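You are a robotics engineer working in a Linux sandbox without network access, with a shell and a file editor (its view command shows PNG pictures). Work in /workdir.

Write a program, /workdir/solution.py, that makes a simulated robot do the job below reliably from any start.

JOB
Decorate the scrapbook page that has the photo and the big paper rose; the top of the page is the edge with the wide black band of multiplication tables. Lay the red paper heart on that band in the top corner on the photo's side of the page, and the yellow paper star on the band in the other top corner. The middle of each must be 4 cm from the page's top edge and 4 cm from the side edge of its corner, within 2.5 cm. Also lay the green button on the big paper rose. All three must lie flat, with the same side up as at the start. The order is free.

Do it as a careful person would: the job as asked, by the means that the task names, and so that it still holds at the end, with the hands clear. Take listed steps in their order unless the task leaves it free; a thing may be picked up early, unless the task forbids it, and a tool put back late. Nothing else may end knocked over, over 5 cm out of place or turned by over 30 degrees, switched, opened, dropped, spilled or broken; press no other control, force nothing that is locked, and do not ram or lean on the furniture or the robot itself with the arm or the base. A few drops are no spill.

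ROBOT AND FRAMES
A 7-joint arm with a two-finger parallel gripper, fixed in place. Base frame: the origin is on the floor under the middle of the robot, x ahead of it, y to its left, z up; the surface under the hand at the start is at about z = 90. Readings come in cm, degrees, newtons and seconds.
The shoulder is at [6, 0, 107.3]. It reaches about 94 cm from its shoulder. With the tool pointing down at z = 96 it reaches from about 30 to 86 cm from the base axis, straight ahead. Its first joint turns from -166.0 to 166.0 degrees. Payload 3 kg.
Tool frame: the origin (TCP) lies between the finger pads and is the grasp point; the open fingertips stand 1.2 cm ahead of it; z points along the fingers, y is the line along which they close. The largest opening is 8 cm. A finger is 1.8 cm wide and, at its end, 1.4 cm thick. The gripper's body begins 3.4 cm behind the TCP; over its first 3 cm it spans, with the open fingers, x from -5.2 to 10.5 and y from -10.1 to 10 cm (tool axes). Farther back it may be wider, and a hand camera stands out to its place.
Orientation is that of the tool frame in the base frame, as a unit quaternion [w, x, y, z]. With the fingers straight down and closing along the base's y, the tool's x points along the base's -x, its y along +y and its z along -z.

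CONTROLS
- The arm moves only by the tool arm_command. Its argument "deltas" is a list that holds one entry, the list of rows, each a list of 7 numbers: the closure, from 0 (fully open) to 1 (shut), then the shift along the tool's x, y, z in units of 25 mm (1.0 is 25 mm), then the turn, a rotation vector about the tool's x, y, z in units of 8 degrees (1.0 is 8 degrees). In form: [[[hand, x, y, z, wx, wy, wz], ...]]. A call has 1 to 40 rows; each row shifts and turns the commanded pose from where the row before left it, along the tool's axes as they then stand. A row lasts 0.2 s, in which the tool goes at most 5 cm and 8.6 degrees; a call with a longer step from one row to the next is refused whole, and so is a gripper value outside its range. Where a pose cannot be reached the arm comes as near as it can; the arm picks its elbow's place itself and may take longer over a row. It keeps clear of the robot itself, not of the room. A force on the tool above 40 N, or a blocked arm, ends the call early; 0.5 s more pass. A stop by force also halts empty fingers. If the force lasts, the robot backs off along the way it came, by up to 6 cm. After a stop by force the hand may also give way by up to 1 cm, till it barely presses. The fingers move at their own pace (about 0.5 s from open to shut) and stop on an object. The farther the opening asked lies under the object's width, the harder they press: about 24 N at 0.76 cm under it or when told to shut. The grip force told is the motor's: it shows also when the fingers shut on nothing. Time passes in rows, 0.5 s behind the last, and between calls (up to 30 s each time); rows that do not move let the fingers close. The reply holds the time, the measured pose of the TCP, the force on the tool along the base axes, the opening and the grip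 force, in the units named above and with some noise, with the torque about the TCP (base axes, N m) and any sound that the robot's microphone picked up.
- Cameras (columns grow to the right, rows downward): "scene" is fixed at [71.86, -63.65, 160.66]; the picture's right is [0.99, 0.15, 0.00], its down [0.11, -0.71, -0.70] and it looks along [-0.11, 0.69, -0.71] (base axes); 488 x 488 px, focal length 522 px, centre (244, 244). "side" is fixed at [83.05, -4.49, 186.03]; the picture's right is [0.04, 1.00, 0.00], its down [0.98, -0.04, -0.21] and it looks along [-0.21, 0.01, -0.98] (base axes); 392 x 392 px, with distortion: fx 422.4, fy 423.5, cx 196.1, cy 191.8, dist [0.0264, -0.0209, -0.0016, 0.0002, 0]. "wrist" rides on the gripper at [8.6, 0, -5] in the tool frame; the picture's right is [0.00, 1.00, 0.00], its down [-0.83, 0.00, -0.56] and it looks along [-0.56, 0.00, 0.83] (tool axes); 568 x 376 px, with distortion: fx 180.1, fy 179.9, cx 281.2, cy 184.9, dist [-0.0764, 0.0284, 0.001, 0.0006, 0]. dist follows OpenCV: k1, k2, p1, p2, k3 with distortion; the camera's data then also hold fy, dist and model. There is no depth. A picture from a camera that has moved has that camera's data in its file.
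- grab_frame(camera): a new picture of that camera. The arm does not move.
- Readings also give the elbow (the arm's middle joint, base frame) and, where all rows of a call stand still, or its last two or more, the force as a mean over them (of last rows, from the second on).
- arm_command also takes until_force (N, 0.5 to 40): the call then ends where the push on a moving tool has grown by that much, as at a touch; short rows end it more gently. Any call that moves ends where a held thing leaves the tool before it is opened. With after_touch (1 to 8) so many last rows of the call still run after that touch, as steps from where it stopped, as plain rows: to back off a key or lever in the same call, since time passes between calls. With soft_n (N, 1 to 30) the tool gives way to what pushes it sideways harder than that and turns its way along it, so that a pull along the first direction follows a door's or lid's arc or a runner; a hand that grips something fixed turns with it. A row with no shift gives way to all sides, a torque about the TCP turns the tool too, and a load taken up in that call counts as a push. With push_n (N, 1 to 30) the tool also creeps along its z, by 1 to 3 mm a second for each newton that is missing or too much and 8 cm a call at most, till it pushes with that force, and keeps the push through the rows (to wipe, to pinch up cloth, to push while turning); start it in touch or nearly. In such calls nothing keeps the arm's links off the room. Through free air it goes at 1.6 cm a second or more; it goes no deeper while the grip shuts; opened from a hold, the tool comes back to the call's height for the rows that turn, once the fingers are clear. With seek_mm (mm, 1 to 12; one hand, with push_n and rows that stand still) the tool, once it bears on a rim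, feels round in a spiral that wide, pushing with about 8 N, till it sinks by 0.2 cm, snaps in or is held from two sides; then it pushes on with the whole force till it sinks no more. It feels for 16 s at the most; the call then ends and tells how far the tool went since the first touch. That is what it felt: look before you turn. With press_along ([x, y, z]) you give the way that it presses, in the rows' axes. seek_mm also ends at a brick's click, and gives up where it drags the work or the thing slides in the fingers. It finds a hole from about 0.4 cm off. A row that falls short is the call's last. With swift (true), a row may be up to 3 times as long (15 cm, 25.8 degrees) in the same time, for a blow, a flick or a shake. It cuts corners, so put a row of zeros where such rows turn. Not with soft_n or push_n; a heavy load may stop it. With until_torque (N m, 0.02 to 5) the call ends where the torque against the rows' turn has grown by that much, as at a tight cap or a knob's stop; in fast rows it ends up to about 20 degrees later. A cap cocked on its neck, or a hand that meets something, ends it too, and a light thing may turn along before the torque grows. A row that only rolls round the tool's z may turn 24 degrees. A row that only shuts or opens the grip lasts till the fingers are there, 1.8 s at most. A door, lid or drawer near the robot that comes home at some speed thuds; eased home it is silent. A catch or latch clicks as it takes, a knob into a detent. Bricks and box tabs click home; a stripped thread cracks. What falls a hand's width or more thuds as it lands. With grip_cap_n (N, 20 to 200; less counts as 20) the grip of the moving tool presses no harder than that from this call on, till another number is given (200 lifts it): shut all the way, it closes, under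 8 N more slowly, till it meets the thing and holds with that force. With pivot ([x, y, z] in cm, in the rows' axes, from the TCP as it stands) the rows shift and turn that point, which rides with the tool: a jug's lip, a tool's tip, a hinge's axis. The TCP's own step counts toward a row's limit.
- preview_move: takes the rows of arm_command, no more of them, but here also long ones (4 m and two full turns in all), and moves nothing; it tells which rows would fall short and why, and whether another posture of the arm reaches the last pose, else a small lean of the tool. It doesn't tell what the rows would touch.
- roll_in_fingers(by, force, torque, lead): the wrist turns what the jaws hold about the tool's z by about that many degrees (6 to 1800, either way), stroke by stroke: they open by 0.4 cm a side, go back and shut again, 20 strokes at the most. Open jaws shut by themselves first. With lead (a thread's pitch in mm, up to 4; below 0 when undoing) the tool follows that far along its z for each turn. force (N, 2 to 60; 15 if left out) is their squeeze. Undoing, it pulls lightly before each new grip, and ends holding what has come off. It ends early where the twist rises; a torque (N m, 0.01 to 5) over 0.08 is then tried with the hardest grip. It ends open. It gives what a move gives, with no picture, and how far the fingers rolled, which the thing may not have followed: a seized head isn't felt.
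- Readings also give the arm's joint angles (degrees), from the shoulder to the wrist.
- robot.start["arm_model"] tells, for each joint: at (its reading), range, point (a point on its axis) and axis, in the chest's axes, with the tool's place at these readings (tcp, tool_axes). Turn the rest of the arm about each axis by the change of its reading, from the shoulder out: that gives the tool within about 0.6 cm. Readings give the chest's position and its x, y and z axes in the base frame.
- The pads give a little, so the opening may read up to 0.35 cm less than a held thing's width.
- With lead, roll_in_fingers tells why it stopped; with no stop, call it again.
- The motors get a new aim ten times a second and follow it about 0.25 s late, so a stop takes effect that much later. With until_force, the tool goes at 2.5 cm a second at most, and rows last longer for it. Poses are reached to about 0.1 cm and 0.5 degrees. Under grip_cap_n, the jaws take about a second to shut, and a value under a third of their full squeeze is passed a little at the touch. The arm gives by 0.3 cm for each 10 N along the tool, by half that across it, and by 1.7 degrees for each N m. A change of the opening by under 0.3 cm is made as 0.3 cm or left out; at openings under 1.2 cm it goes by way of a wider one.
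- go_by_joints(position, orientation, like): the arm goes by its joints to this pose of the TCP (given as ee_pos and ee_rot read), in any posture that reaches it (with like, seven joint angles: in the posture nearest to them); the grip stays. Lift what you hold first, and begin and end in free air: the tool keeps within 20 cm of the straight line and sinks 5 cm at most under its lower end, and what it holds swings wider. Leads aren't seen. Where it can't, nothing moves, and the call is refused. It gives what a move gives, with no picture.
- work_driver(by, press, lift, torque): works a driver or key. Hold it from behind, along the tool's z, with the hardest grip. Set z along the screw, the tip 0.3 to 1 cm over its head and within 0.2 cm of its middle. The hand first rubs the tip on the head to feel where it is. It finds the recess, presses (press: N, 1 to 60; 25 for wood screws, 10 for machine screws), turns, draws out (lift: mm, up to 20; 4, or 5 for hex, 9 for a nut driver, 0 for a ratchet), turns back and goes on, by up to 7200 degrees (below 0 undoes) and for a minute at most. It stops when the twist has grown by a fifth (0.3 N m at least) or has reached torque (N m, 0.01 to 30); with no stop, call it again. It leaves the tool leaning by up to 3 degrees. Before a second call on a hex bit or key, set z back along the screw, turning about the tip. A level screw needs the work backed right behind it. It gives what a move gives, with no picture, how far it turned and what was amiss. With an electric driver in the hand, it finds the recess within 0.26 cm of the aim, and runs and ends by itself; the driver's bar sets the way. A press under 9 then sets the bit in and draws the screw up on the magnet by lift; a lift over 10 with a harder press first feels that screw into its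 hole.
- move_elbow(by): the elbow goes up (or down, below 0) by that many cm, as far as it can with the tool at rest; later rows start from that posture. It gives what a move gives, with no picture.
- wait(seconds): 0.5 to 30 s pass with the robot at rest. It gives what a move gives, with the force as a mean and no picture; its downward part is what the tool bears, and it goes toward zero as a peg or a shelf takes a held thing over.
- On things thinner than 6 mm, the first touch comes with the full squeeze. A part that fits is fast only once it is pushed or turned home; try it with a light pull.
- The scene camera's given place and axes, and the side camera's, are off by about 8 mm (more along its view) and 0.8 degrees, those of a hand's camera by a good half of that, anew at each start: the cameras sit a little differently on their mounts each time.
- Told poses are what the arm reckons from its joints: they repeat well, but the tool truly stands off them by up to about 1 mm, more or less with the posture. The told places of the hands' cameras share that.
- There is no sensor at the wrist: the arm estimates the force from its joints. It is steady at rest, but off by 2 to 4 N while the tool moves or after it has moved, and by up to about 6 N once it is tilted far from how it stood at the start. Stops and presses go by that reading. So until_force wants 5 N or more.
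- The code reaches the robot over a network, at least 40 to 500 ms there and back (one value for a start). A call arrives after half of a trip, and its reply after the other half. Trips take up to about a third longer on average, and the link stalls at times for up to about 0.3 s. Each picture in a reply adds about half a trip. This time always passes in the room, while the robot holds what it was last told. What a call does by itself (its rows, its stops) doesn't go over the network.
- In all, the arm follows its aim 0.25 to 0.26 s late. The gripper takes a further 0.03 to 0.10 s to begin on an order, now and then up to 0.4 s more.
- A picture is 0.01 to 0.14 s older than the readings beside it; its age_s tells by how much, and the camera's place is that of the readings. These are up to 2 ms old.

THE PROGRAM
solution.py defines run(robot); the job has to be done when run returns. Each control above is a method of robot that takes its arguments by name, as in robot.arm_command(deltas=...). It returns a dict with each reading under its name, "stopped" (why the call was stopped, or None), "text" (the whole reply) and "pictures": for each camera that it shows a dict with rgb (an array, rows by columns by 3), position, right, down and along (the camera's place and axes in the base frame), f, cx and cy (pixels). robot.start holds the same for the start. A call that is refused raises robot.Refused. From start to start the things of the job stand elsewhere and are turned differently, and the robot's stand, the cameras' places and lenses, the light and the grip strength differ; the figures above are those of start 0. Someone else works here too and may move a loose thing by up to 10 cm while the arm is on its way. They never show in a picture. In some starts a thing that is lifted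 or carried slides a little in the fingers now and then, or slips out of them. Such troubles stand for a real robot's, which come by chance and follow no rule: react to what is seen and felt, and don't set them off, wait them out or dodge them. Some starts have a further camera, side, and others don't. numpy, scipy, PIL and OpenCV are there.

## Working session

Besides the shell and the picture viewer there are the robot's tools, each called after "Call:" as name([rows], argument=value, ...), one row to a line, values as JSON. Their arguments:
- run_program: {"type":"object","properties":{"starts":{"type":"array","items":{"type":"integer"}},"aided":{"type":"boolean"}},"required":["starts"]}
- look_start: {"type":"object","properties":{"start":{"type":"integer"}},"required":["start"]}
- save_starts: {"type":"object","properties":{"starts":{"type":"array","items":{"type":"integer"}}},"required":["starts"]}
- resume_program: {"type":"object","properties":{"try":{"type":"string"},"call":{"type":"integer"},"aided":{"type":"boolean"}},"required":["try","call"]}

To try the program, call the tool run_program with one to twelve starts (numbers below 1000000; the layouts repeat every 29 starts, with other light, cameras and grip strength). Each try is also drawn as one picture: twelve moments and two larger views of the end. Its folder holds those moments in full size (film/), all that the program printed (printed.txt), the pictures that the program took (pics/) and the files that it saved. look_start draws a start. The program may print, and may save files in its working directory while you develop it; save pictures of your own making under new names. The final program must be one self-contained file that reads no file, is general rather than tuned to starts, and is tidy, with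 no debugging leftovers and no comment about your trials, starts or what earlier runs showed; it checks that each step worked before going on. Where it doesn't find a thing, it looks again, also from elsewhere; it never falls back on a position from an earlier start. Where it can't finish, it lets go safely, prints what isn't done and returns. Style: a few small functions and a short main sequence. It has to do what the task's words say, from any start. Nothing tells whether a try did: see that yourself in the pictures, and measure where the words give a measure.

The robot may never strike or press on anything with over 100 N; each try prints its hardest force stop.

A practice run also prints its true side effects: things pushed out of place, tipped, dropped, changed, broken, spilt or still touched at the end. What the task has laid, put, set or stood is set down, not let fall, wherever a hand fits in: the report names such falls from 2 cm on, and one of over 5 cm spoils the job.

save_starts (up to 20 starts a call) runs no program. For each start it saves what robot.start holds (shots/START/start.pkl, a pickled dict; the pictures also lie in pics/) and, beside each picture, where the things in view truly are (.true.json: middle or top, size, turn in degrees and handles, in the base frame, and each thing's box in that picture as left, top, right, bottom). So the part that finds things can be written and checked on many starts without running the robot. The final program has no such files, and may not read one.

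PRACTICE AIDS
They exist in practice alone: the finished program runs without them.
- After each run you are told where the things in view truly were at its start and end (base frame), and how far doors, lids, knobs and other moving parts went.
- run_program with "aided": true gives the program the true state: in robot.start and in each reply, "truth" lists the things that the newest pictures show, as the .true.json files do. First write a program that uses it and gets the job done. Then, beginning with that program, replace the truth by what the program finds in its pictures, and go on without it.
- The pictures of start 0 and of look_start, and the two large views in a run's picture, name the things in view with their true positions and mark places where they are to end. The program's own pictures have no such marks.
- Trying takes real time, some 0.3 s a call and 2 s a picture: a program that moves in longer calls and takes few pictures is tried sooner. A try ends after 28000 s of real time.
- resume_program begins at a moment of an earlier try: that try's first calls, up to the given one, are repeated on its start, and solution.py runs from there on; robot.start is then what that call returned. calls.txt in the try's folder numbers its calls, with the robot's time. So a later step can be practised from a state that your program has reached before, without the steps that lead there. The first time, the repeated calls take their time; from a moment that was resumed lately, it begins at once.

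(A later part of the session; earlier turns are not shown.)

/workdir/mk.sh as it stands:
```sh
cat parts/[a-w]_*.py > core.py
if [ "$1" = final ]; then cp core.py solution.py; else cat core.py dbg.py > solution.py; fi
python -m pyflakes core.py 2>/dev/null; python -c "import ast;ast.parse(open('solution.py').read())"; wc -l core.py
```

Call:
run_program(starts=[106,69,35,12], aided=true)

```text
start 106: the program ran to its end; ended at 492 s after 399 calls; force stops 0; side effects: none; picture: runs/021_start106/film.png
truly, at the start (base frame, cm): paper heart middle [52.9, -12.0, 90.1], turned -153.0 degrees; scrapbook page middle [75.0, -5.0, 90.0], turned 90.0 degrees; paper star middle [56.8, 7.7, 90.1], turned 89.0 degrees; button middle [33.8, 10.5, 90.1], turned 132.0 degrees; paper rose middle [73.9, -7.1, 90.3], turned 90.0 degrees; ruler middle [37.0, -45.0, 90.1], turned 93.0 degrees; buttons drawer middle [36.0, -12.8, 97.0], slid to 0.0 (shut 0.0, open 7.5); tape runner middle [50.9, -23.2, 90.8], turned 12.0 degrees; studs drawer middle [36.0, -12.8, 92.0], slid to 0.0 (shut 0.0, open 7.5); script paper middle [56.0, -36.4, 92.3], its own corners [[58.4, -43.3, 92.4], [61.7, -31.8, 92.5], [53.5, -29.5, 92.1], [50.3, -41.0, 91.6]], 100% lying open; gems drawer middle [36.1, -5.0, 97.0], slid to 0.0 (shut 0.0, open 7.5); trim chest middle [35.4, -5.0, 95.2], turned 90.0 degrees; spares drawer middle [36.1, -5.0, 92.0], slid to 0.0 (shut 0.0, open 7.5); art brush middle [38.6, -69.1, 102.6], turned 108.0 degrees; art brush middle [37.5, -69.7, 102.6], turned 140.0 degrees; label sheet middle [66.3, -42.3, 92.5], its own corners [[75.1, -59.2, 92.4], [80.2, -29.2, 92.5], [57.6, -25.3, 92.4], [52.4, -55.3, 92.2]], 100% lying open
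truly, at the end (base frame, cm): paper heart middle [63.7, 6.2, 90.2], turned -153.0 degrees; scrapbook page middle [75.0, -5.0, 90.0], turned 90.0 degrees; paper star middle [63.6, -15.8, 90.2], turned 75.0 degrees; button middle [71.7, -6.0, 90.7], turned 130.0 degrees; paper rose middle [73.9, -7.1, 90.4], turned 90.0 degrees; park photo middle [79.8, -0.8, 90.1], turned 90.0 degrees; curved paper scrap middle [59.8, 18.0, 90.2], turned 90.0 degrees; ink blending tool middle [85.1, 26.1, 95.6], turned 76.0 degrees; checked paper scrap middle [57.0, 18.0, 90.2], turned 90.0 degrees; clear cap middle [64.4, 28.8, 100.2], turned 38.0 degrees; pearl mist pump middle [64.4, 28.8, 100.3], slid to -0.0 (shut 0.0, open 0.5); border punch lever middle [72.8, 28.0, 93.5], turned to -0.0 degrees (shut 0.0, open 14.0); brown ink pad middle [85.8, 25.8, 91.0], turned 78.0 degrees; lid of the brown ink pad middle [85.8, 25.8, 90.6], turned 78.0 degrees; tiny paper scrap middle [51.7, 15.6, 90.0], turned 90.0 degrees; border punch middle [72.8, 27.8, 91.2], turned 80.0 degrees
truly, parts that move: buttons drawer slides from 0 (shut) to 75 (open) mm: 0 at the start, 0 to 0 on the way, 0 at the end; studs drawer slides from 0 (shut) to 75 (open) mm: 0 at the start, 0 to 0 on the way, 0 at the end; gems drawer slides from 0 (shut) to 75 (open) mm: 0 at the start, 0 to 0 on the way, 0 at the end; spares drawer slides from 0 (shut) to 75 (open) mm: 0 at the start, 0 to 0 on the way, 0 at the end; tags drawer slides from 0 (shut) to 75 (open) mm: 0 at the start, 0 to 0 on the way, 0 at the end; pearl mist pump slides from 0 (shut) to 5 (open) mm: -0 at the start, -0 to -0 on the way, -0 at the end; border punch lever turns from 0 (shut) to 14 (open) degrees: -0 at the start, -0 to -0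 on the way, -0 at the end; scraps drawer slides from 0 (shut) to 75 (open) mm: 0 at the start, 0 to 0 on the way, 0 at the end
Moving the star: the jaws missed it.
Moving the button: it isn't seen where it lay.
The heart, the star and the button lie in their places.

start 69: the program ran to its end; ended at 466 s after 409 calls; force stops 0; side effects: none; picture: runs/021_start69/film.png
truly, at the start (base frame, cm): paper heart middle [43.3, 19.3, 90.1], turned 145.0 degrees; scrapbook page middle [56.6, 63.6, 90.0], turned 135.0 degrees; paper star middle [30.3, 62.1, 90.1], turned 119.0 degrees; button middle [18.4, 47.7, 90.1], turned 78.0 degrees; paper rose middle [57.3, 61.3, 90.3], turned 135.0 degrees; tags drawer middle [23.4, 41.6, 97.0], slid to 0.0 (shut 0.0, open 7.5); gems drawer middle [29.0, 36.0, 97.0], slid to 0.0 (shut 0.0, open 7.5); trim chest middle [28.5, 35.6, 95.2], turned 135.0 degrees; scraps drawer middle [23.4, 41.6, 92.0], slid to 0.0 (shut 0.0, open 7.5); hole punch lever middle [12.3, 54.9, 95.8], turned to -0.0 degrees (shut 0.0, open 16.0); spares drawer middle [29.0, 36.0, 92.0], slid to 0.0 (shut 0.0, open 7.5); buttons drawer middle [34.5, 30.5, 97.0], slid to 0.0 (shut 0.0, open 7.5); hole punch middle [11.7, 54.1, 91.9], turned 140.0 degrees; studs drawer middle [34.5, 30.5, 92.0], slid to 0.0 (shut 0.0, open 7.5); tiny paper scrap middle [25.6, 61.7, 90.0], turned 135.0 degrees; checked paper scrap middle [27.6, 67.2, 90.2], turned 135.0 degrees
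truly, at the end (base frame, cm): paper heart middle [40.9, 63.4, 90.2], turned 156.0 degrees; scrapbook page middle [56.6, 63.6, 90.0], turned 135.0 degrees; paper star middle [56.2, 47.8, 90.2], turned 118.0 degrees; button middle [55.2, 60.2, 90.7], turned 77.0 degrees; paper rose middle [57.3, 61.3, 90.4], turned 135.0 degrees; park photo middle [57.0, 69.9, 90.1], turned 135.0 degrees; clear cap middle [25.2, 80.0, 100.2], turned 83.0 degrees; pearl mist pump middle [25.2, 80.0, 100.3], slid to -0.0 (shut 0.0, open 0.5); curved paper scrap middle [29.6, 69.1, 90.2], turned 135.0 degrees; checked paper scrap middle [27.6, 67.2, 90.2], turned 135.0 degrees; border punch lever middle [31.7, 85.4, 93.5], turned to -0.0 degrees (shut 0.0, open 14.0); pearl mist bottle middle [25.2, 80.0, 94.6], turned 83.0 degrees; border punch middle [31.8, 85.2, 91.2], turned 125.0 degrees; ink blending tool middle [41.8, 92.7, 95.6], turned 121.0 degrees; large paper scrap middle [23.6, 70.0, 90.2], turned 135.0 degrees; brown ink pad middle [42.4, 93.0, 91.0], turned 122.0 degrees
truly, parts that move: tags drawer slides from 0 (shut) to 75 (open) mm: 0 at the start, 0 to 0 on the way, 0 at the end; gems drawer slides from 0 (shut) to 75 (open) mm: 0 at the start, 0 to 0 on the way, 0 at the end; scraps drawer slides from 0 (shut) to 75 (open) mm: 0 at the start, 0 to 0 on the way, 0 at the end; hole punch lever turns from 0 (shut) to 16 (open) degrees: -0 at the start, -0 to -0 on the way, -0 at the end; spares drawer slides from 0 (shut) to 75 (open) mm: 0 at the start, 0 to 0 on the way, 0 at the end; buttons drawer slides from 0 (shut) to 75 (open) mm: 0 at the start, 0 to 0 on the way, 0 at the end; studs drawer slides from 0 (shut) to 75 (open) mm: 0 at the start, 0 to 0 on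 the way, 0 at the end; pearl mist pump slides from 0 (shut) to 5 (open) mm: -0 at the start, -0 to -0 on the way, -0 at the end
Moving the button: it isn't seen where it lay.
The heart, the star and the button lie in their places.

start 35: the program ran to its end; ended at 506 s after 399 calls; force stops 0; side effects: none; picture: runs/021_start35/film.png
truly, at the start (base frame, cm): paper heart middle [37.6, 15.6, 90.1], turned 130.0 degrees; scrapbook page middle [56.6, 56.6, 90.0], turned 135.0 degrees; paper star middle [37.2, 49.3, 90.1], turned 85.0 degrees; button middle [45.9, 36.4, 90.1], turned 102.0 degrees; paper rose middle [57.3, 54.3, 90.3], turned 135.0 degrees; hole punch lever middle [12.3, 47.8, 95.8], turned to -0.0 degrees (shut 0.0, open 16.0); water glass middle [0.0, 56.6, 94.6], turned 135.0 degrees; hole punch middle [11.7, 47.0, 91.9], turned 140.0 degrees; tags drawer middle [23.4, 34.5, 97.0], slid to 0.0 (shut 0.0, open 7.5); lid of the black ink pad middle [9.6, 70.1, 91.3], turned -97.0 degrees; tiny paper scrap middle [25.6, 54.7, 90.0], turned 135.0 degrees; large paper scrap middle [23.6, 62.9, 90.2], turned 135.0 degrees; scraps drawer middle [23.4, 34.5, 92.0], slid to 0.0 (shut 0.0, open 7.5); sponge middle [-9.2, 70.0, 91.6]; red checked paper scrap middle [20.1, 66.9, 90.2], turned 135.0 degrees; clear cap middle [1.4, 80.6, 100.2], turned 155.0 degrees
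truly, at the end (base frame, cm): paper heart middle [40.9, 56.6, 90.2], turned -162.0 degrees; scrapbook page middle [56.5, 56.6, 90.0], turned 135.0 degrees; paper star middle [56.2, 40.8, 90.2], turned 84.0 degrees; button middle [55.0, 53.4, 90.7], turned 102.0 degrees; paper rose middle [57.3, 54.3, 90.4], turned 135.0 degrees; park photo middle [57.0, 62.9, 90.1], turned 135.0 degrees; clear cap middle [25.2, 73.0, 100.2], turned 83.0 degrees; pearl mist pump middle [25.2, 73.0, 100.3], slid to -0.0 (shut 0.0, open 0.5); curved paper scrap middle [29.6, 62.1, 90.2], turned 135.0 degrees; border punch lever middle [31.7, 78.3, 93.5], turned to -0.0 degrees (shut 0.0, open 14.0); checked paper scrap middle [27.6, 60.1, 90.2], turned 135.0 degrees; pearl mist bottle middle [25.2, 73.0, 94.6], turned 83.0 degrees; ink blending tool middle [41.8, 85.7, 95.6], turned 121.0 degrees; border punch middle [31.8, 78.1, 91.2], turned 125.0 degrees; tiny paper scrap middle [25.6, 54.7, 90.0], turned 135.0 degrees; large paper scrap middle [23.6, 62.9, 90.2], turned 135.0 degrees
truly, parts that move: hole punch lever turns from 0 (shut) to 16 (open) degrees: -0 at the start, -0 to -0 on the way, -0 at the end; tags drawer slides from 0 (shut) to 75 (open) mm: 0 at the start, 0 to 0 on the way, 0 at the end; scraps drawer slides from 0 (shut) to 75 (open) mm: 0 at the start, 0 to 0 on the way, 0 at the end; buttons drawer slides from 0 (shut) to 75 (open) mm: 0 at the start, 0 to 0 on the way, 0 at the end; studs drawer slides from 0 (shut) to 75 (open) mm: 0 at the start, 0 to 0 on the way, 0 at the end; gems drawer slides from 0 (shut) to 75 (open) mm: 0 at the start, 0 to 0 on the way, 0 at the end; spares drawer slides from 0 (shut) to 75 (open) mm: 0 at the start, 0 to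 0 on the way, 0 at the end; pearl mist pump slides from 0 (shut) to 5 (open) mm: -0 at the start, -0 to -0 on the way, -0 at the end
Moving the heart: it isn't seen where it lay.
Moving the button: it isn't seen where it lay.
The heart, the star and the button lie in their places.

start 12: the program ran to its end; ended at 423 s after 417 calls; force stops 0; side effects: none; picture: runs/021_start12/film.png
truly, at the start (base frame, cm): paper heart middle [45.3, 48.8, 90.1], turned 165.0 degrees; scrapbook page middle [60.1, 60.1, 90.0], turned 135.0 degrees; paper star middle [33.4, 54.1, 90.1], turned 88.0 degrees; button middle [35.6, 62.4, 90.1], turned -57.0 degrees; paper rose middle [60.9, 57.8, 90.3], turned 135.0 degrees; gems drawer middle [32.5, 32.5, 97.0], slid to 0.0 (shut 0.0, open 7.5); buttons drawer middle [38.1, 26.9, 97.0], slid to 0.0 (shut 0.0, open 7.5); trim chest middle [32.0, 32.0, 95.2], turned 135.0 degrees; tags drawer middle [26.9, 38.1, 97.0], slid to 0.0 (shut 0.0, open 7.5); spares drawer middle [32.5, 32.5, 92.0], slid to 0.0 (shut 0.0, open 7.5); studs drawer middle [38.1, 26.9, 92.0], slid to 0.0 (shut 0.0, open 7.5); scraps drawer middle [26.9, 38.1, 92.0], slid to 0.0 (shut 0.0, open 7.5); tape runner middle [56.0, 30.2, 90.8], turned 57.0 degrees; hole punch lever middle [15.9, 51.4, 95.8], turned to -0.0 degrees (shut 0.0, open 16.0); hole punch middle [15.2, 50.6, 91.9], turned 140.0 degrees; tiny paper scrap middle [29.1, 58.2, 90.0], turned 135.0 degrees
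truly, at the end (base frame, cm): paper heart middle [44.4, 60.2, 90.2], turned 153.0 degrees; scrapbook page middle [59.9, 60.0, 90.0], turned 135.0 degrees; paper star middle [60.0, 44.5, 90.2], turned 88.0 degrees; button middle [58.7, 56.9, 90.7], turned -56.0 degrees; paper rose middle [60.7, 57.7, 90.4], turned 135.0 degrees; park photo middle [60.4, 66.3, 90.1], turned 135.0 degrees; clear cap middle [28.7, 76.5, 100.2], turned 83.0 degrees; pearl mist pump middle [28.7, 76.5, 100.3], slid to -0.0 (shut 0.0, open 0.5); curved paper scrap middle [33.1, 65.6, 90.2], turned 135.0 degrees; border punch lever middle [35.3, 81.9, 93.5], turned to -0.0 degrees (shut 0.0, open 14.0); checked paper scrap middle [31.2, 63.6, 90.2], turned 135.0 degrees; pearl mist bottle middle [28.7, 76.5, 94.6], turned 83.0 degrees; ink blending tool middle [45.3, 89.2, 95.6], turned 121.0 degrees; border punch middle [35.4, 81.7, 91.2], turned 125.0 degrees; tiny paper scrap middle [29.1, 58.2, 90.0], turned 135.0 degrees; large paper scrap middle [27.2, 66.4, 90.2], turned 135.0 degrees
truly, parts that move: gems drawer slides from 0 (shut) to 75 (open) mm: 0 at the start, 0 to 0 on the way, 0 at the end; buttons drawer slides from 0 (shut) to 75 (open) mm: 0 at the start, 0 to 0 on the way, 0 at the end; tags drawer slides from 0 (shut) to 75 (open) mm: 0 at the start, 0 to 0 on the way, 0 at the end; spares drawer slides from 0 (shut) to 75 (open) mm: 0 at the start, 0 to 0 on the way, 0 at the end; studs drawer slides from 0 (shut) to 75 (open) mm: 0 at the start, 0 to 0 on the way, 0 at the end; scraps drawer slides from 0 (shut) to 75 (open) mm: 0 at the start, 0 to 0 on the way, 0 at the end; hole punch lever turns from 0 (shut) to 16 (open) degrees: -0 at the start, -0 to -0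 on the way, -0 at the end; pearl mist pump slides from 0 (shut) to 5 (open) mm: -0 at the start, -0 to -0 on the way, -0 at the end
Moving the heart: it isn't seen where it lay.
Moving the button: it isn't seen where it lay.
The heart, the star and the button lie in their places.
```

```bash
cd /workdir; for s in 106 69 35 12; do echo == $s $(grep "^scan" runs/021_start$s/log.txt | tail -1| sed 's/.*tilts //; s/ pg.*//'); grep "find .* 1 3" runs/021_start$s/log.txt | awk '$6<0.6' | sed 's/  */ /g' | cut -c1-90; grep -c SHORT runs/021_start$s/log.txt; done; sh mk.sh final; cmp core.py solution.py; awk 'length>120' solution.py; sed -n '/the job$/,$p' solution.py
```

```text
== 106 [(0, 90.1), (0, 90.1), (0, 90.6)]
 find button 1 3 False 0.0 [-42.11 12.72] 0 err [-2.95 -2.95]
0
== 69 [(0, 90.1), (0, 90.1), (0, 90.6)]
 find heart 1 36 False 0.58 [-6.49 -9.37] 268 err [15.35 33.01]
 find heart 1 36 False 0.56 [-6.41 10.29] 184 err [ 1.5 46.96]
 find heart 1 36 False 0.51 [-6.34 10.14] 182 err [ 1.65 46.9 ]
 find heart 1 36 False 0.56 [-6.25 10.12] 182 err [ 1.73 46.95]
 find heart 1 36 False 0.47 [-6.02 -9.57] 33 err [15.83 33.2 ]
 find button 1 3 False 0.0 [-42.46 15.83] 0 err [-3.01 -3.04]
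0
== 35 [(0, 90.1), (0, 90.1), (0, 90.6)]
 find heart 1 36 False 0.58 [-6.46 -9.39] 270 err [21.03 29.77]
 find heart 1 36 False 0.48 [-5.64 9.96] 91 err [ 7.94 44.04]
 find heart 1 36 False 0.5 [-5.58 9.75] 90 err [ 8.13 43.94]
 find heart 1 36 False 0.58 [-6.21 10.32] 184 err [ 7.28 43.9 ]
 find heart 1 3 False 0.26 [-41. -18.07] 302 err [ 2.61 -0.17]
 find button 1 3 False 0.33 [-21.88 -6.74] 0 err [-0.06 -0.04]
0
== 12 [(0, 90.1), (0, 90.1), (0, 90.6)]
 find heart 1 3 False 0.15 [-18.41 -1.38] 178 err [-1.99 2.48]
 find button 1 3 False 0.07 [-15.87 18.96] 3 err [-0.02 -0. ]
0
855 core.py
# ---------------------------------------------------------------- the job

def transfer(arm, hold, route):
    """From above the piece: take hold, follow the route and let go. Returns what went wrong, if anything."""
    if not arm.touch_down(hold.pose):
        return "the hand didn't get down to it"
    if hold.width is None:
        pressed = [raised(pose, arm.pose()[2] - hold.pose[2] - 0.45) for pose in route]
        return None if arm.move(*pressed, step=0.3, until_force=18) else "the slide was stopped"
    arm.open_to(hold.width - (0.45 if hold.pose[4] else 0.9))
    trouble = None
    if not arm.holds(hold.width):
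        trouble = "the jaws missed it"
    elif not (arm.move(route[0], step=0.4) and arm.move(*route[1:], step=1, until_force=12)):
        trouble = "the hand met something" if arm.holds(hold.width) else "it slipped"
    if arm.holds(hold.width):
        pose = arm.pose()
        if not arm.touch_down(raised(pose, hold.pose[2] - pose[2])):
            trouble = "it couldn't be set down there"
        arm.move(raised(arm.pose(), 0.25))
    arm.open_to(hold.opening)
    return trouble


def bring(arm, survey, piece):
    """Work the piece towards its place, with a new look before each move."""
    tried, before, margins = [], None, [0, -0.25, -0.5]
    for _ in range(12):
        found, views = survey.locate(piece)
        if not found:
            return print(f"The {piece.name} is nowhere to be seen.")
        if survey.in_place(piece, found):
            return None
        goal = survey.goal(piece)
        planner = Planner(piece, found, goal, survey.room, litter_map(piece, found, views), tried)
        plans = ((arm.way_over(raised(hold.pose, 6), hold.pose, *route[::3], route[-1]), hold, route)
                 for hold, route in planner.moves(margins[0]))
        way, hold, route = next((plan for plan in plans if plan[0]), [None] * 3)
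        if not way:
            margins.pop(0)
            if not margins:
                return print(f"There is no clear way to move the {piece.name}.")
            survey.scan((found.centre + 2 * goal) / 3)
            continue
        arm.open_to(hold.opening)
        settled = before is not None and np.linalg.norm(found.centre - before) < 0.4
        before, trouble = found.centre, "the hand met something above it"
        if arm.travel(way) and arm.move(raised(hold.pose, 6), until_force=10):
            trouble = "it isn't seen where it lay"
            if settled or not survey.seems_gone(piece, found):
                tried.append(hold.pose)
                trouble = transfer(arm, hold, route)
                survey.left_at[piece.name] = found.centre + (arm.pose() - hold.pose)[:2]
        arm.rise()
        if trouble:
            print(f"Moving the {piece.name}: {trouble}.")
        elif np.linalg.norm(route[-1][:2] - goal) < 1 and hold.width:
            return None
    return None


def decorate(arm, survey):
    """Bring the pieces, look at the page again and mend what is amiss. Returns a report."""
    arm.rise()
    if not survey.locate_page():
        return "Not done: the page is nowhere to be seen."
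    missing = PIECES
    for _ in range(3):
        for piece in missing:
            bring(arm, survey, piece)
        missing = survey.missing()
        if not missing:
            return "The heart, the star and the button lie in their places."
    return "Not done. Not in its place: " + ", ".join(piece.name for piece in missing) + "."


def run(robot):
    arm = Arm(robot)
    try:
        print(decorate(arm, Survey(arm)))
    except robot.Refused as refusal:
        print(f"Not done: the robot refused a call ({refusal}).")
        arm.open_to(min(arm.reading["gripper_width"] + 1.2, 8))
        arm.rise()
```

Call:
run_program(starts=[20,21,22,23,24])

```text
start 20: the program ran to its end; ended at 309 s after 290 calls; force stops 0; side effects: none; picture: runs/022_start20/film.png
truly, at the start (base frame, cm): paper heart middle [41.7, 41.0, 90.1], turned -107.0 degrees; scrapbook page middle [53.0, 60.1, 90.0], turned 135.0 degrees; paper star middle [23.6, 54.2, 90.1], turned 156.0 degrees; button middle [30.5, 58.1, 90.1], turned 89.0 degrees; paper rose middle [53.8, 57.8, 90.3], turned 135.0 degrees; buttons drawer middle [31.0, 26.9, 97.0], slid to 0.0 (shut 0.0, open 7.5); gems drawer middle [25.4, 32.5, 97.0], slid to 0.0 (shut 0.0, open 7.5); studs drawer middle [31.0, 26.9, 92.0], slid to 0.0 (shut 0.0, open 7.5); trim chest middle [25.0, 32.0, 95.2], turned 135.0 degrees; tape runner middle [48.9, 30.2, 90.8], turned 57.0 degrees; spares drawer middle [25.4, 32.5, 92.0], slid to 0.0 (shut 0.0, open 7.5); tags drawer middle [19.9, 38.1, 97.0], slid to 0.0 (shut 0.0, open 7.5); scraps drawer middle [19.9, 38.1, 92.0], slid to 0.0 (shut 0.0, open 7.5); script paper middle [61.8, 24.4, 92.3], its own corners [[68.4, 21.2, 92.4], [62.6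, 31.7, 92.5], [55.2, 27.6, 92.1], [61.0, 17.1, 91.6]], 100% lying open; ruler middle [54.4, 4.9, 90.1], turned 138.0 degrees; label sheet middle [73.3, 27.6, 92.5], its own corners [[91.4, 21.8, 92.4], [73.9, 46.7, 92.5], [55.1, 33.4, 92.4], [72.6, 8.5, 92.2]], 100% lying open
truly, at the end (base frame, cm): paper heart middle [36.9, 60.0, 90.2], turned -100.0 degrees; scrapbook page middle [52.5, 60.0, 90.0], turned 135.0 degrees; paper star middle [52.5, 43.7, 90.2], turned 155.0 degrees; button middle [51.6, 57.0, 90.7], turned 89.0 degrees; paper rose middle [53.4, 57.7, 90.4], turned 135.0 degrees; park photo middle [52.9, 66.3, 90.1], turned 135.0 degrees; clear cap middle [21.6, 76.5, 100.2], turned 83.0 degrees; pearl mist pump middle [21.6, 76.5, 100.3], slid to -0.0 (shut 0.0, open 0.5); curved paper scrap middle [26.0, 65.6, 90.2], turned 135.0 degrees; checked paper scrap middle [24.1, 63.6, 90.2], turned 135.0 degrees; border punch lever middle [28.2, 81.9, 93.5], turned to -0.0 degrees (shut 0.0, open 14.0); pearl mist bottle middle [21.6, 76.5, 94.6], turned 83.0 degrees; tiny paper scrap middle [22.1, 58.0, 90.0], turned 135.0 degrees; border punch middle [28.3, 81.7, 91.2], turned 125.0 degrees; ink blending tool middle [38.3, 89.2, 95.6], turned 121.0 degrees; large paper scrap middle [20.1, 66.4, 90.2], turned 135.0 degrees
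truly, parts that move: buttons drawer slides from 0 (shut) to 75 (open) mm: 0 at the start, 0 to 0 on the way, 0 at the end; gems drawer slides from 0 (shut) to 75 (open) mm: 0 at the start, 0 to 0 on the way, 0 at the end; studs drawer slides from 0 (shut) to 75 (open) mm: 0 at the start, 0 to 0 on the way, 0 at the end; spares drawer slides from 0 (shut) to 75 (open) mm: 0 at the start, 0 to 0 on the way, 0 at the end; tags drawer slides from 0 (shut) to 75 (open) mm: 0 at the start, 0 to 0 on the way, 0 at the end; scraps drawer slides from 0 (shut) to 75 (open) mm: 0 at the start, 0 to 0 on the way, 0 at the end; pearl mist pump slides from 0 (shut) to 5 (open) mm: -0 at the start, -0 to -0 on the way, -0 at the end; border punch lever turns from 0 (shut) to 14 (open) degrees: -0 at the start, -0 to -0 on the way, -0 at the end
Moving the heart: it isn't seen where it lay.
The heart, the star and the button lie in their places.

start 21: the program ran to its end; ended at 310 s after 271 calls; force stops 0; side effects: none; picture: runs/022_start21/film.png
truly, at the start (base frame, cm): paper heart middle [38.4, 45.9, 90.1], turned 60.0 degrees; scrapbook page middle [56.6, 56.6, 90.0], turned 135.0 degrees; paper star middle [46.3, 40.2, 90.1], turned 113.0 degrees; button middle [38.5, 63.9, 90.1], turned -55.0 degrees; paper rose middle [57.3, 54.3, 90.3], turned 135.0 degrees; buttons drawer middle [34.5, 23.4, 97.0], slid to 0.0 (shut 0.0, open 7.5); tape runner middle [52.4, 26.6, 90.8], turned 57.0 degrees; studs drawer middle [34.5, 23.4, 92.0], slid to 0.0 (shut 0.0, open 7.5); gems drawer middle [29.0, 29.0, 97.0], slid to 0.0 (shut 0.0, open 7.5); trim chest middle [28.5, 28.5, 95.2], turned 135.0 degrees; script paper middle [65.3, 20.9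, 92.3], its own corners [[71.9, 17.7, 92.4], [66.1, 28.2, 92.5], [58.7, 24.1, 92.1], [64.5, 13.6, 91.6]], 100% lying open; spares drawer middle [29.0, 29.0, 92.0], slid to 0.0 (shut 0.0, open 7.5); ruler middle [58.0, 1.4, 90.1], turned 138.0 degrees; tags drawer middle [23.4, 34.5, 97.0], slid to 0.0 (shut 0.0, open 7.5); scraps drawer middle [23.4, 34.5, 92.0], slid to 0.0 (shut 0.0, open 7.5); label sheet middle [76.8, 24.1, 92.5], its own corners [[95.0, 18.2, 92.4], [77.4, 43.1, 92.5], [58.6, 29.9, 92.4], [76.2, 5.0, 92.2]], 100% lying open
truly, at the end (base frame, cm): paper heart middle [40.8, 56.6, 90.2], turned 60.0 degrees; scrapbook page middle [56.6, 56.6, 90.0], turned 135.0 degrees; paper star middle [56.4, 40.8, 90.2], turned 112.0 degrees; button middle [55.3, 53.3, 90.7], turned -55.0 degrees; paper rose middle [57.3, 54.3, 90.4], turned 135.0 degrees; park photo middle [57.0, 62.9, 90.1], turned 135.0 degrees; clear cap middle [25.2, 73.0, 100.2], turned 83.0 degrees; pearl mist pump middle [25.2, 73.0, 100.3], slid to -0.0 (shut 0.0, open 0.5); curved paper scrap middle [29.6, 62.1, 90.2], turned 135.0 degrees; border punch lever middle [31.7, 78.3, 93.5], turned to -0.0 degrees (shut 0.0, open 14.0); checked paper scrap middle [27.6, 60.1, 90.2], turned 135.0 degrees; pearl mist bottle middle [25.2, 73.0, 94.6], turned 83.0 degrees; ink blending tool middle [41.8, 85.7, 95.6], turned 121.0 degrees; border punch middle [31.8, 78.1, 91.2], turned 125.0 degrees; tiny paper scrap middle [25.6, 54.7, 90.0], turned 135.0 degrees; large paper scrap middle [23.6, 62.9, 90.2], turned 135.0 degrees
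truly, parts that move: buttons drawer slides from 0 (shut) to 75 (open) mm: 0 at the start, 0 to 0 on the way, 0 at the end; studs drawer slides from 0 (shut) to 75 (open) mm: 0 at the start, 0 to 0 on the way, 0 at the end; gems drawer slides from 0 (shut) to 75 (open) mm: 0 at the start, 0 to 0 on the way, 0 at the end; spares drawer slides from 0 (shut) to 75 (open) mm: 0 at the start, 0 to 0 on the way, 0 at the end; tags drawer slides from 0 (shut) to 75 (open) mm: 0 at the start, 0 to 0 on the way, 0 at the end; scraps drawer slides from 0 (shut) to 75 (open) mm: 0 at the start, 0 to 0 on the way, 0 at the end; pearl mist pump slides from 0 (shut) to 5 (open) mm: -0 at the start, -0 to -0 on the way, -0 at the end; border punch lever turns from 0 (shut) to 14 (open) degrees: -0 at the start, -0 to -0 on the way, -0 at the end
The heart, the star and the button lie in their places.

start 22: the program ran to its end; ended at 300 s after 291 calls; force stops 0; side effects: none; picture: runs/022_start22/film.png
truly, at the start (base frame, cm): paper heart middle [55.5, 3.5, 90.1], turned 67.0 degrees; scrapbook page middle [80.0, -5.0, 90.0], turned 90.0 degrees; paper star middle [61.6, 12.7, 90.1], turned -71.0 degrees; button middle [60.0, -7.4, 90.1], turned 88.0 degrees; paper rose middle [78.9, -7.2, 90.3], turned 90.0 degrees; buttons drawer middle [41.0, -12.9, 97.0], slid to 0.0 (shut 0.0, open 7.5); studs drawer middle [41.0, -12.9, 92.0], slid to 0.0 (shut 0.0, open 7.5); ruler middle [42.0, -45.0, 90.1], turned 93.0 degrees; gems drawer middle [41.0, -5.0, 97.0], slid to 0.0 (shut 0.0, open 7.5); trim chest middle [40.3, -5.0, 95.2], turned 90.0 degrees; spares drawer middle [41.0, -5.0, 92.0], slid to 0.0 (shut 0.0, open 7.5); tape runner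 middle [55.9, -23.2, 90.8], turned 12.0 degrees; tags drawer middle [41.0, 2.9, 97.0], slid to 0.0 (shut 0.0, open 7.5); script paper middle [60.9, -36.4, 92.3], its own corners [[63.4, -43.4, 92.4], [66.7, -31.8, 92.5], [58.5, -29.5, 92.1], [55.2, -41.0, 91.6]], 100% lying open; scraps drawer middle [41.0, 2.9, 92.0], slid to 0.0 (shut 0.0, open 7.5); art brush middle [43.5, -69.2, 102.6], turned 108.0 degrees
truly, at the end (base frame, cm): paper heart middle [68.9, 6.1, 90.2], turned 67.0 degrees; scrapbook page middle [80.0, -5.0, 90.0], turned 90.0 degrees; paper star middle [69.4, -16.4, 90.2], turned -86.0 degrees; button middle [76.7, -6.3, 90.7], turned 88.0 degrees; paper rose middle [78.9, -7.1, 90.4], turned 90.0 degrees; park photo middle [84.8, -0.8, 90.1], turned 90.0 degrees; clear cap middle [69.4, 28.8, 100.2], turned 38.0 degrees; pearl mist pump middle [69.4, 28.8, 100.3], slid to -0.0 (shut 0.0, open 0.5); curved paper scrap middle [64.8, 18.0, 90.2], turned 90.0 degrees; border punch lever middle [77.8, 28.0, 93.5], turned to -0.0 degrees (shut 0.0, open 14.0); checked paper scrap middle [62.0, 17.9, 90.2], turned 90.0 degrees; pearl mist bottle middle [69.4, 28.8, 94.6], turned 38.0 degrees; ink blending tool middle [90.1, 26.0, 95.6], turned 76.0 degrees; border punch middle [77.8, 27.7, 91.2], turned 80.0 degrees; tiny paper scrap middle [56.7, 15.6, 90.0], turned 90.0 degrees; large paper scrap middle [61.2, 22.8, 90.2], turned 90.0 degrees
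truly, parts that move: buttons drawer slides from 0 (shut) to 75 (open) mm: 0 at the start, 0 to 0 on the way, 0 at the end; studs drawer slides from 0 (shut) to 75 (open) mm: 0 at the start, 0 to 0 on the way, 0 at the end; gems drawer slides from 0 (shut) to 75 (open) mm: 0 at the start, 0 to 0 on the way, 0 at the end; spares drawer slides from 0 (shut) to 75 (open) mm: 0 at the start, 0 to 0 on the way, 0 at the end; tags drawer slides from 0 (shut) to 75 (open) mm: 0 at the start, 0 to 0 on the way, 0 at the end; scraps drawer slides from 0 (shut) to 75 (open) mm: 0 at the start, 0 to 0 on the way, 0 at the end; pearl mist pump slides from 0 (shut) to 5 (open) mm: -0 at the start, -0 to -0 on the way, -0 at the end; border punch lever turns from 0 (shut) to 14 (open) degrees: -0 at the start, -0 to -0 on the way, -0 at the end
The heart, the star and the button lie in their places.

start 23: the program ran to its end; ended at 519 s after 433 calls; force stops 0; side effects: none; picture: runs/022_start23/film.png
truly, at the start (base frame, cm): paper heart middle [34.2, 45.8, 90.1], turned -165.0 degrees; scrapbook page middle [56.6, 56.6, 90.0], turned 135.0 degrees; paper star middle [38.0, 34.0, 90.1], turned -87.0 degrees; button middle [36.1, 52.9, 90.1], turned -179.0 degrees; paper rose middle [57.3, 54.3, 90.3], turned 135.0 degrees; buttons drawer middle [34.5, 23.4, 97.0], slid to 0.0 (shut 0.0, open 7.5); gems drawer middle [29.0, 29.0, 97.0], slid to 0.0 (shut 0.0, open 7.5); trim chest middle [28.5, 28.5, 95.2], turned 135.0 degrees; studs drawer middle [34.5, 23.4, 92.0], slid to 0.0 (shut 0.0, open 7.5); tags drawer middle [23.4, 34.5, 97.0], slid to 0.0 (shut 0.0, open 7.5); spares drawer middle [29.0, 29.0, 92.0], slid to 0.0 (shut 0.0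, open 7.5); scraps drawer middle [23.4, 34.5, 92.0], slid to 0.0 (shut 0.0, open 7.5); tape runner middle [52.4, 26.6, 90.8], turned 57.0 degrees; script paper middle [65.3, 20.9, 92.3], its own corners [[71.9, 17.7, 92.4], [66.1, 28.2, 92.5], [58.7, 24.1, 92.1], [64.5, 13.6, 91.6]], 100% lying open; hole punch lever middle [12.3, 47.8, 95.8], turned to -0.0 degrees (shut 0.0, open 16.0); tiny paper scrap middle [25.6, 54.7, 90.0], turned 135.0 degrees
truly, at the end (base frame, cm): paper heart middle [40.0, 56.8, 90.2], turned -164.0 degrees; scrapbook page middle [55.6, 57.1, 90.0], turned 135.0 degrees; paper star middle [56.2, 41.3, 90.2], turned -86.0 degrees; button middle [54.3, 53.2, 90.7], turned -178.0 degrees; paper rose middle [56.5, 54.8, 90.4], turned 135.0 degrees; park photo middle [56.0, 63.4, 90.1], turned 135.0 degrees; clear cap middle [25.2, 73.0, 100.2], turned 83.0 degrees; pearl mist pump middle [25.2, 73.0, 100.3], slid to -0.0 (shut 0.0, open 0.5); curved paper scrap middle [29.6, 62.1, 90.2], turned 135.0 degrees; checked paper scrap middle [27.6, 60.1, 90.2], turned 135.0 degrees; border punch lever middle [31.7, 78.3, 93.5], turned to -0.0 degrees (shut 0.0, open 14.0); pearl mist bottle middle [25.2, 73.0, 94.6], turned 83.0 degrees; tiny paper scrap middle [25.6, 54.7, 90.0], turned 135.0 degrees; border punch middle [31.8, 78.1, 91.2], turned 125.0 degrees; ink blending tool middle [41.8, 85.7, 95.6], turned 121.0 degrees; large paper scrap middle [23.6, 62.9, 90.2], turned 135.0 degrees
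truly, parts that move: buttons drawer slides from 0 (shut) to 75 (open) mm: 0 at the start, 0 to 0 on the way, 0 at the end; gems drawer slides from 0 (shut) to 75 (open) mm: 0 at the start, 0 to 0 on the way, 0 at the end; studs drawer slides from 0 (shut) to 75 (open) mm: 0 at the start, 0 to 0 on the way, 0 at the end; tags drawer slides from 0 (shut) to 75 (open) mm: 0 at the start, 0 to 0 on the way, 0 at the end; spares drawer slides from 0 (shut) to 75 (open) mm: 0 at the start, 0 to 0 on the way, 0 at the end; scraps drawer slides from 0 (shut) to 75 (open) mm: 0 at the start, 0 to 0 on the way, 0 at the end; hole punch lever turns from 0 (shut) to 16 (open) degrees: -0 at the start, -0 to -0 on the way, -0 at the end; pearl mist pump slides from 0 (shut) to 5 (open) mm: -0 at the start, -0 to -0 on the way, -0 at the end
The heart, the star and the button lie in their places.

start 24: the program ran to its end; ended at 482 s after 328 calls; force stops 0; side effects: none; picture: runs/022_start24/film.png
truly, at the start (base frame, cm): paper heart middle [49.7, -15.2, 90.1], turned 15.0 degrees; scrapbook page middle [80.0, -5.0, 90.0], turned 90.0 degrees; paper star middle [58.3, -9.1, 90.1], turned -49.0 degrees; button middle [48.9, 6.5, 90.1], turned 58.0 degrees; paper rose middle [78.9, -7.2, 90.3], turned 90.0 degrees; buttons drawer middle [41.0, -12.9, 97.0], slid to 0.0 (shut 0.0, open 7.5); gems drawer middle [41.0, -5.0, 97.0], slid to 0.0 (shut 0.0, open 7.5); trim chest middle [40.3, -5.0, 95.2], turned 90.0 degrees; tape runner middle [55.9, -23.2, 90.8], turned 12.0 degrees; studs drawer middle [41.0, -12.9, 92.0], slid to 0.0 (shut 0.0, open 7.5); spares drawer middle [41.0, -5.0, 92.0], slid to 0.0 (shut 0.0, open 7.5); tags drawer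 middle [41.0, 2.9, 97.0], slid to 0.0 (shut 0.0, open 7.5); scraps drawer middle [41.0, 2.9, 92.0], slid to 0.0 (shut 0.0, open 7.5); script paper middle [60.9, -36.4, 92.3], its own corners [[63.4, -43.4, 92.4], [66.7, -31.8, 92.5], [58.5, -29.5, 92.1], [55.2, -41.0, 91.6]], 100% lying open; tiny paper scrap middle [56.7, 15.6, 90.0], turned 90.0 degrees; checked paper scrap middle [62.0, 17.9, 90.2], turned 90.0 degrees
truly, at the end (base frame, cm): paper heart middle [69.0, 6.0, 90.2], turned 18.0 degrees; scrapbook page middle [80.0, -5.0, 90.0], turned 90.0 degrees; paper star middle [69.0, -16.1, 90.2], turned -48.0 degrees; button middle [76.7, -6.2, 90.7], turned 57.0 degrees; paper rose middle [78.9, -7.2, 90.4], turned 90.0 degrees; park photo middle [84.8, -0.9, 90.1], turned 90.0 degrees; clear cap middle [69.4, 28.8, 100.2], turned 38.0 degrees; pearl mist pump middle [69.4, 28.8, 100.3], slid to -0.0 (shut 0.0, open 0.5); curved paper scrap middle [64.8, 18.0, 90.2], turned 90.0 degrees; border punch lever middle [77.8, 28.0, 93.5], turned to -0.0 degrees (shut 0.0, open 14.0); checked paper scrap middle [62.0, 17.9, 90.2], turned 90.0 degrees; pearl mist bottle middle [69.4, 28.8, 94.6], turned 38.0 degrees; ink blending tool middle [90.1, 26.0, 95.6], turned 76.0 degrees; border punch middle [77.8, 27.7, 91.2], turned 80.0 degrees; large paper scrap middle [61.2, 22.8, 90.2], turned 90.0 degrees; brown ink pad middle [90.8, 25.8, 91.0], turned 77.0 degrees
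truly, parts that move: buttons drawer slides from 0 (shut) to 75 (open) mm: 0 at the start, 0 to 0 on the way, 0 at the end; gems drawer slides from 0 (shut) to 75 (open) mm: 0 at the start, 0 to 0 on the way, 0 at the end; studs drawer slides from 0 (shut) to 75 (open) mm: 0 at the start, 0 to 0 on the way, 0 at the end; spares drawer slides from 0 (shut) to 75 (open) mm: 0 at the start, 0 to 0 on the way, 0 at the end; tags drawer slides from 0 (shut) to 75 (open) mm: 0 at the start, 0 to 0 on the way, 0 at the end; scraps drawer slides from 0 (shut) to 75 (open) mm: 0 at the start, 0 to 0 on the way, 0 at the end; pearl mist pump slides from 0 (shut) to 5 (open) mm: -0 at the start, -0 to -0 on the way, -0 at the end; border punch lever turns from 0 (shut) to 14 (open) degrees: -0 at the start, -0 to -0 on the way, -0 at the end
The heart, the star and the button lie in their places.
```

```bash
cd /workdir && cat > chk.py <<'E'
import numpy as np
# start: page xy, page yaw, heart, star, button
R={20:((52.5,60.0),135,(36.9,60.0),(52.5,43.7),(51.6,57.0)),
21:((56.6,56.6),135,(40.8,56.6),(56.4,40.8),(55.3,53.3)),
22:((80,-5),90,(68.9,6.1),(69.4,-16.4),(76.7,-6.3)),
23:((55.6,57.1),135,(40.0,56.8),(56.2,41.3),(54.3,53.2)),
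24:((80,-5),90,(69.0,6.0),(69.0,-16.1),(76.7,-6.2)),
}
try: exec(open('chk_more.py').read())
except FileNotFoundError: pass
for s,(p,y,h,t,b) in R.items():
    a=np.radians(y-90); A=np.array([[np.cos(a),-np.sin(a)],[np.sin(a),np.cos(a)]])
    f=lambda q:(np.array(q)-p)@A
    print(s,'heart off %.1f star off %.1f'%(np.linalg.norm(f(h)-(-11.1,11.1)),np.linalg.norm(f(t)-(-11.1,-11.1))),'button',f(b).round(1),'from bloom centre %.1f'%np.linalg.norm(f(b)-(-5.2,0)))
E
python chk.py; cmp core.py solution.py && cp solution.py final_022.py
```

```text
20 heart off 0.1 star off 0.6 button [-2.8 -1.5] from bloom centre 2.9
21 heart off 0.1 star off 0.2 button [-3.3 -1.4] from bloom centre 2.4
22 heart off 0.0 star off 0.6 button [-3.3 -1.3] from bloom centre 2.3
23 heart off 0.3 star off 0.6 button [-3.7 -1.8] from bloom centre 2.4
24 heart off 0.1 star off 0.1 button [-3.3 -1.2] from bloom centre 2.2
```

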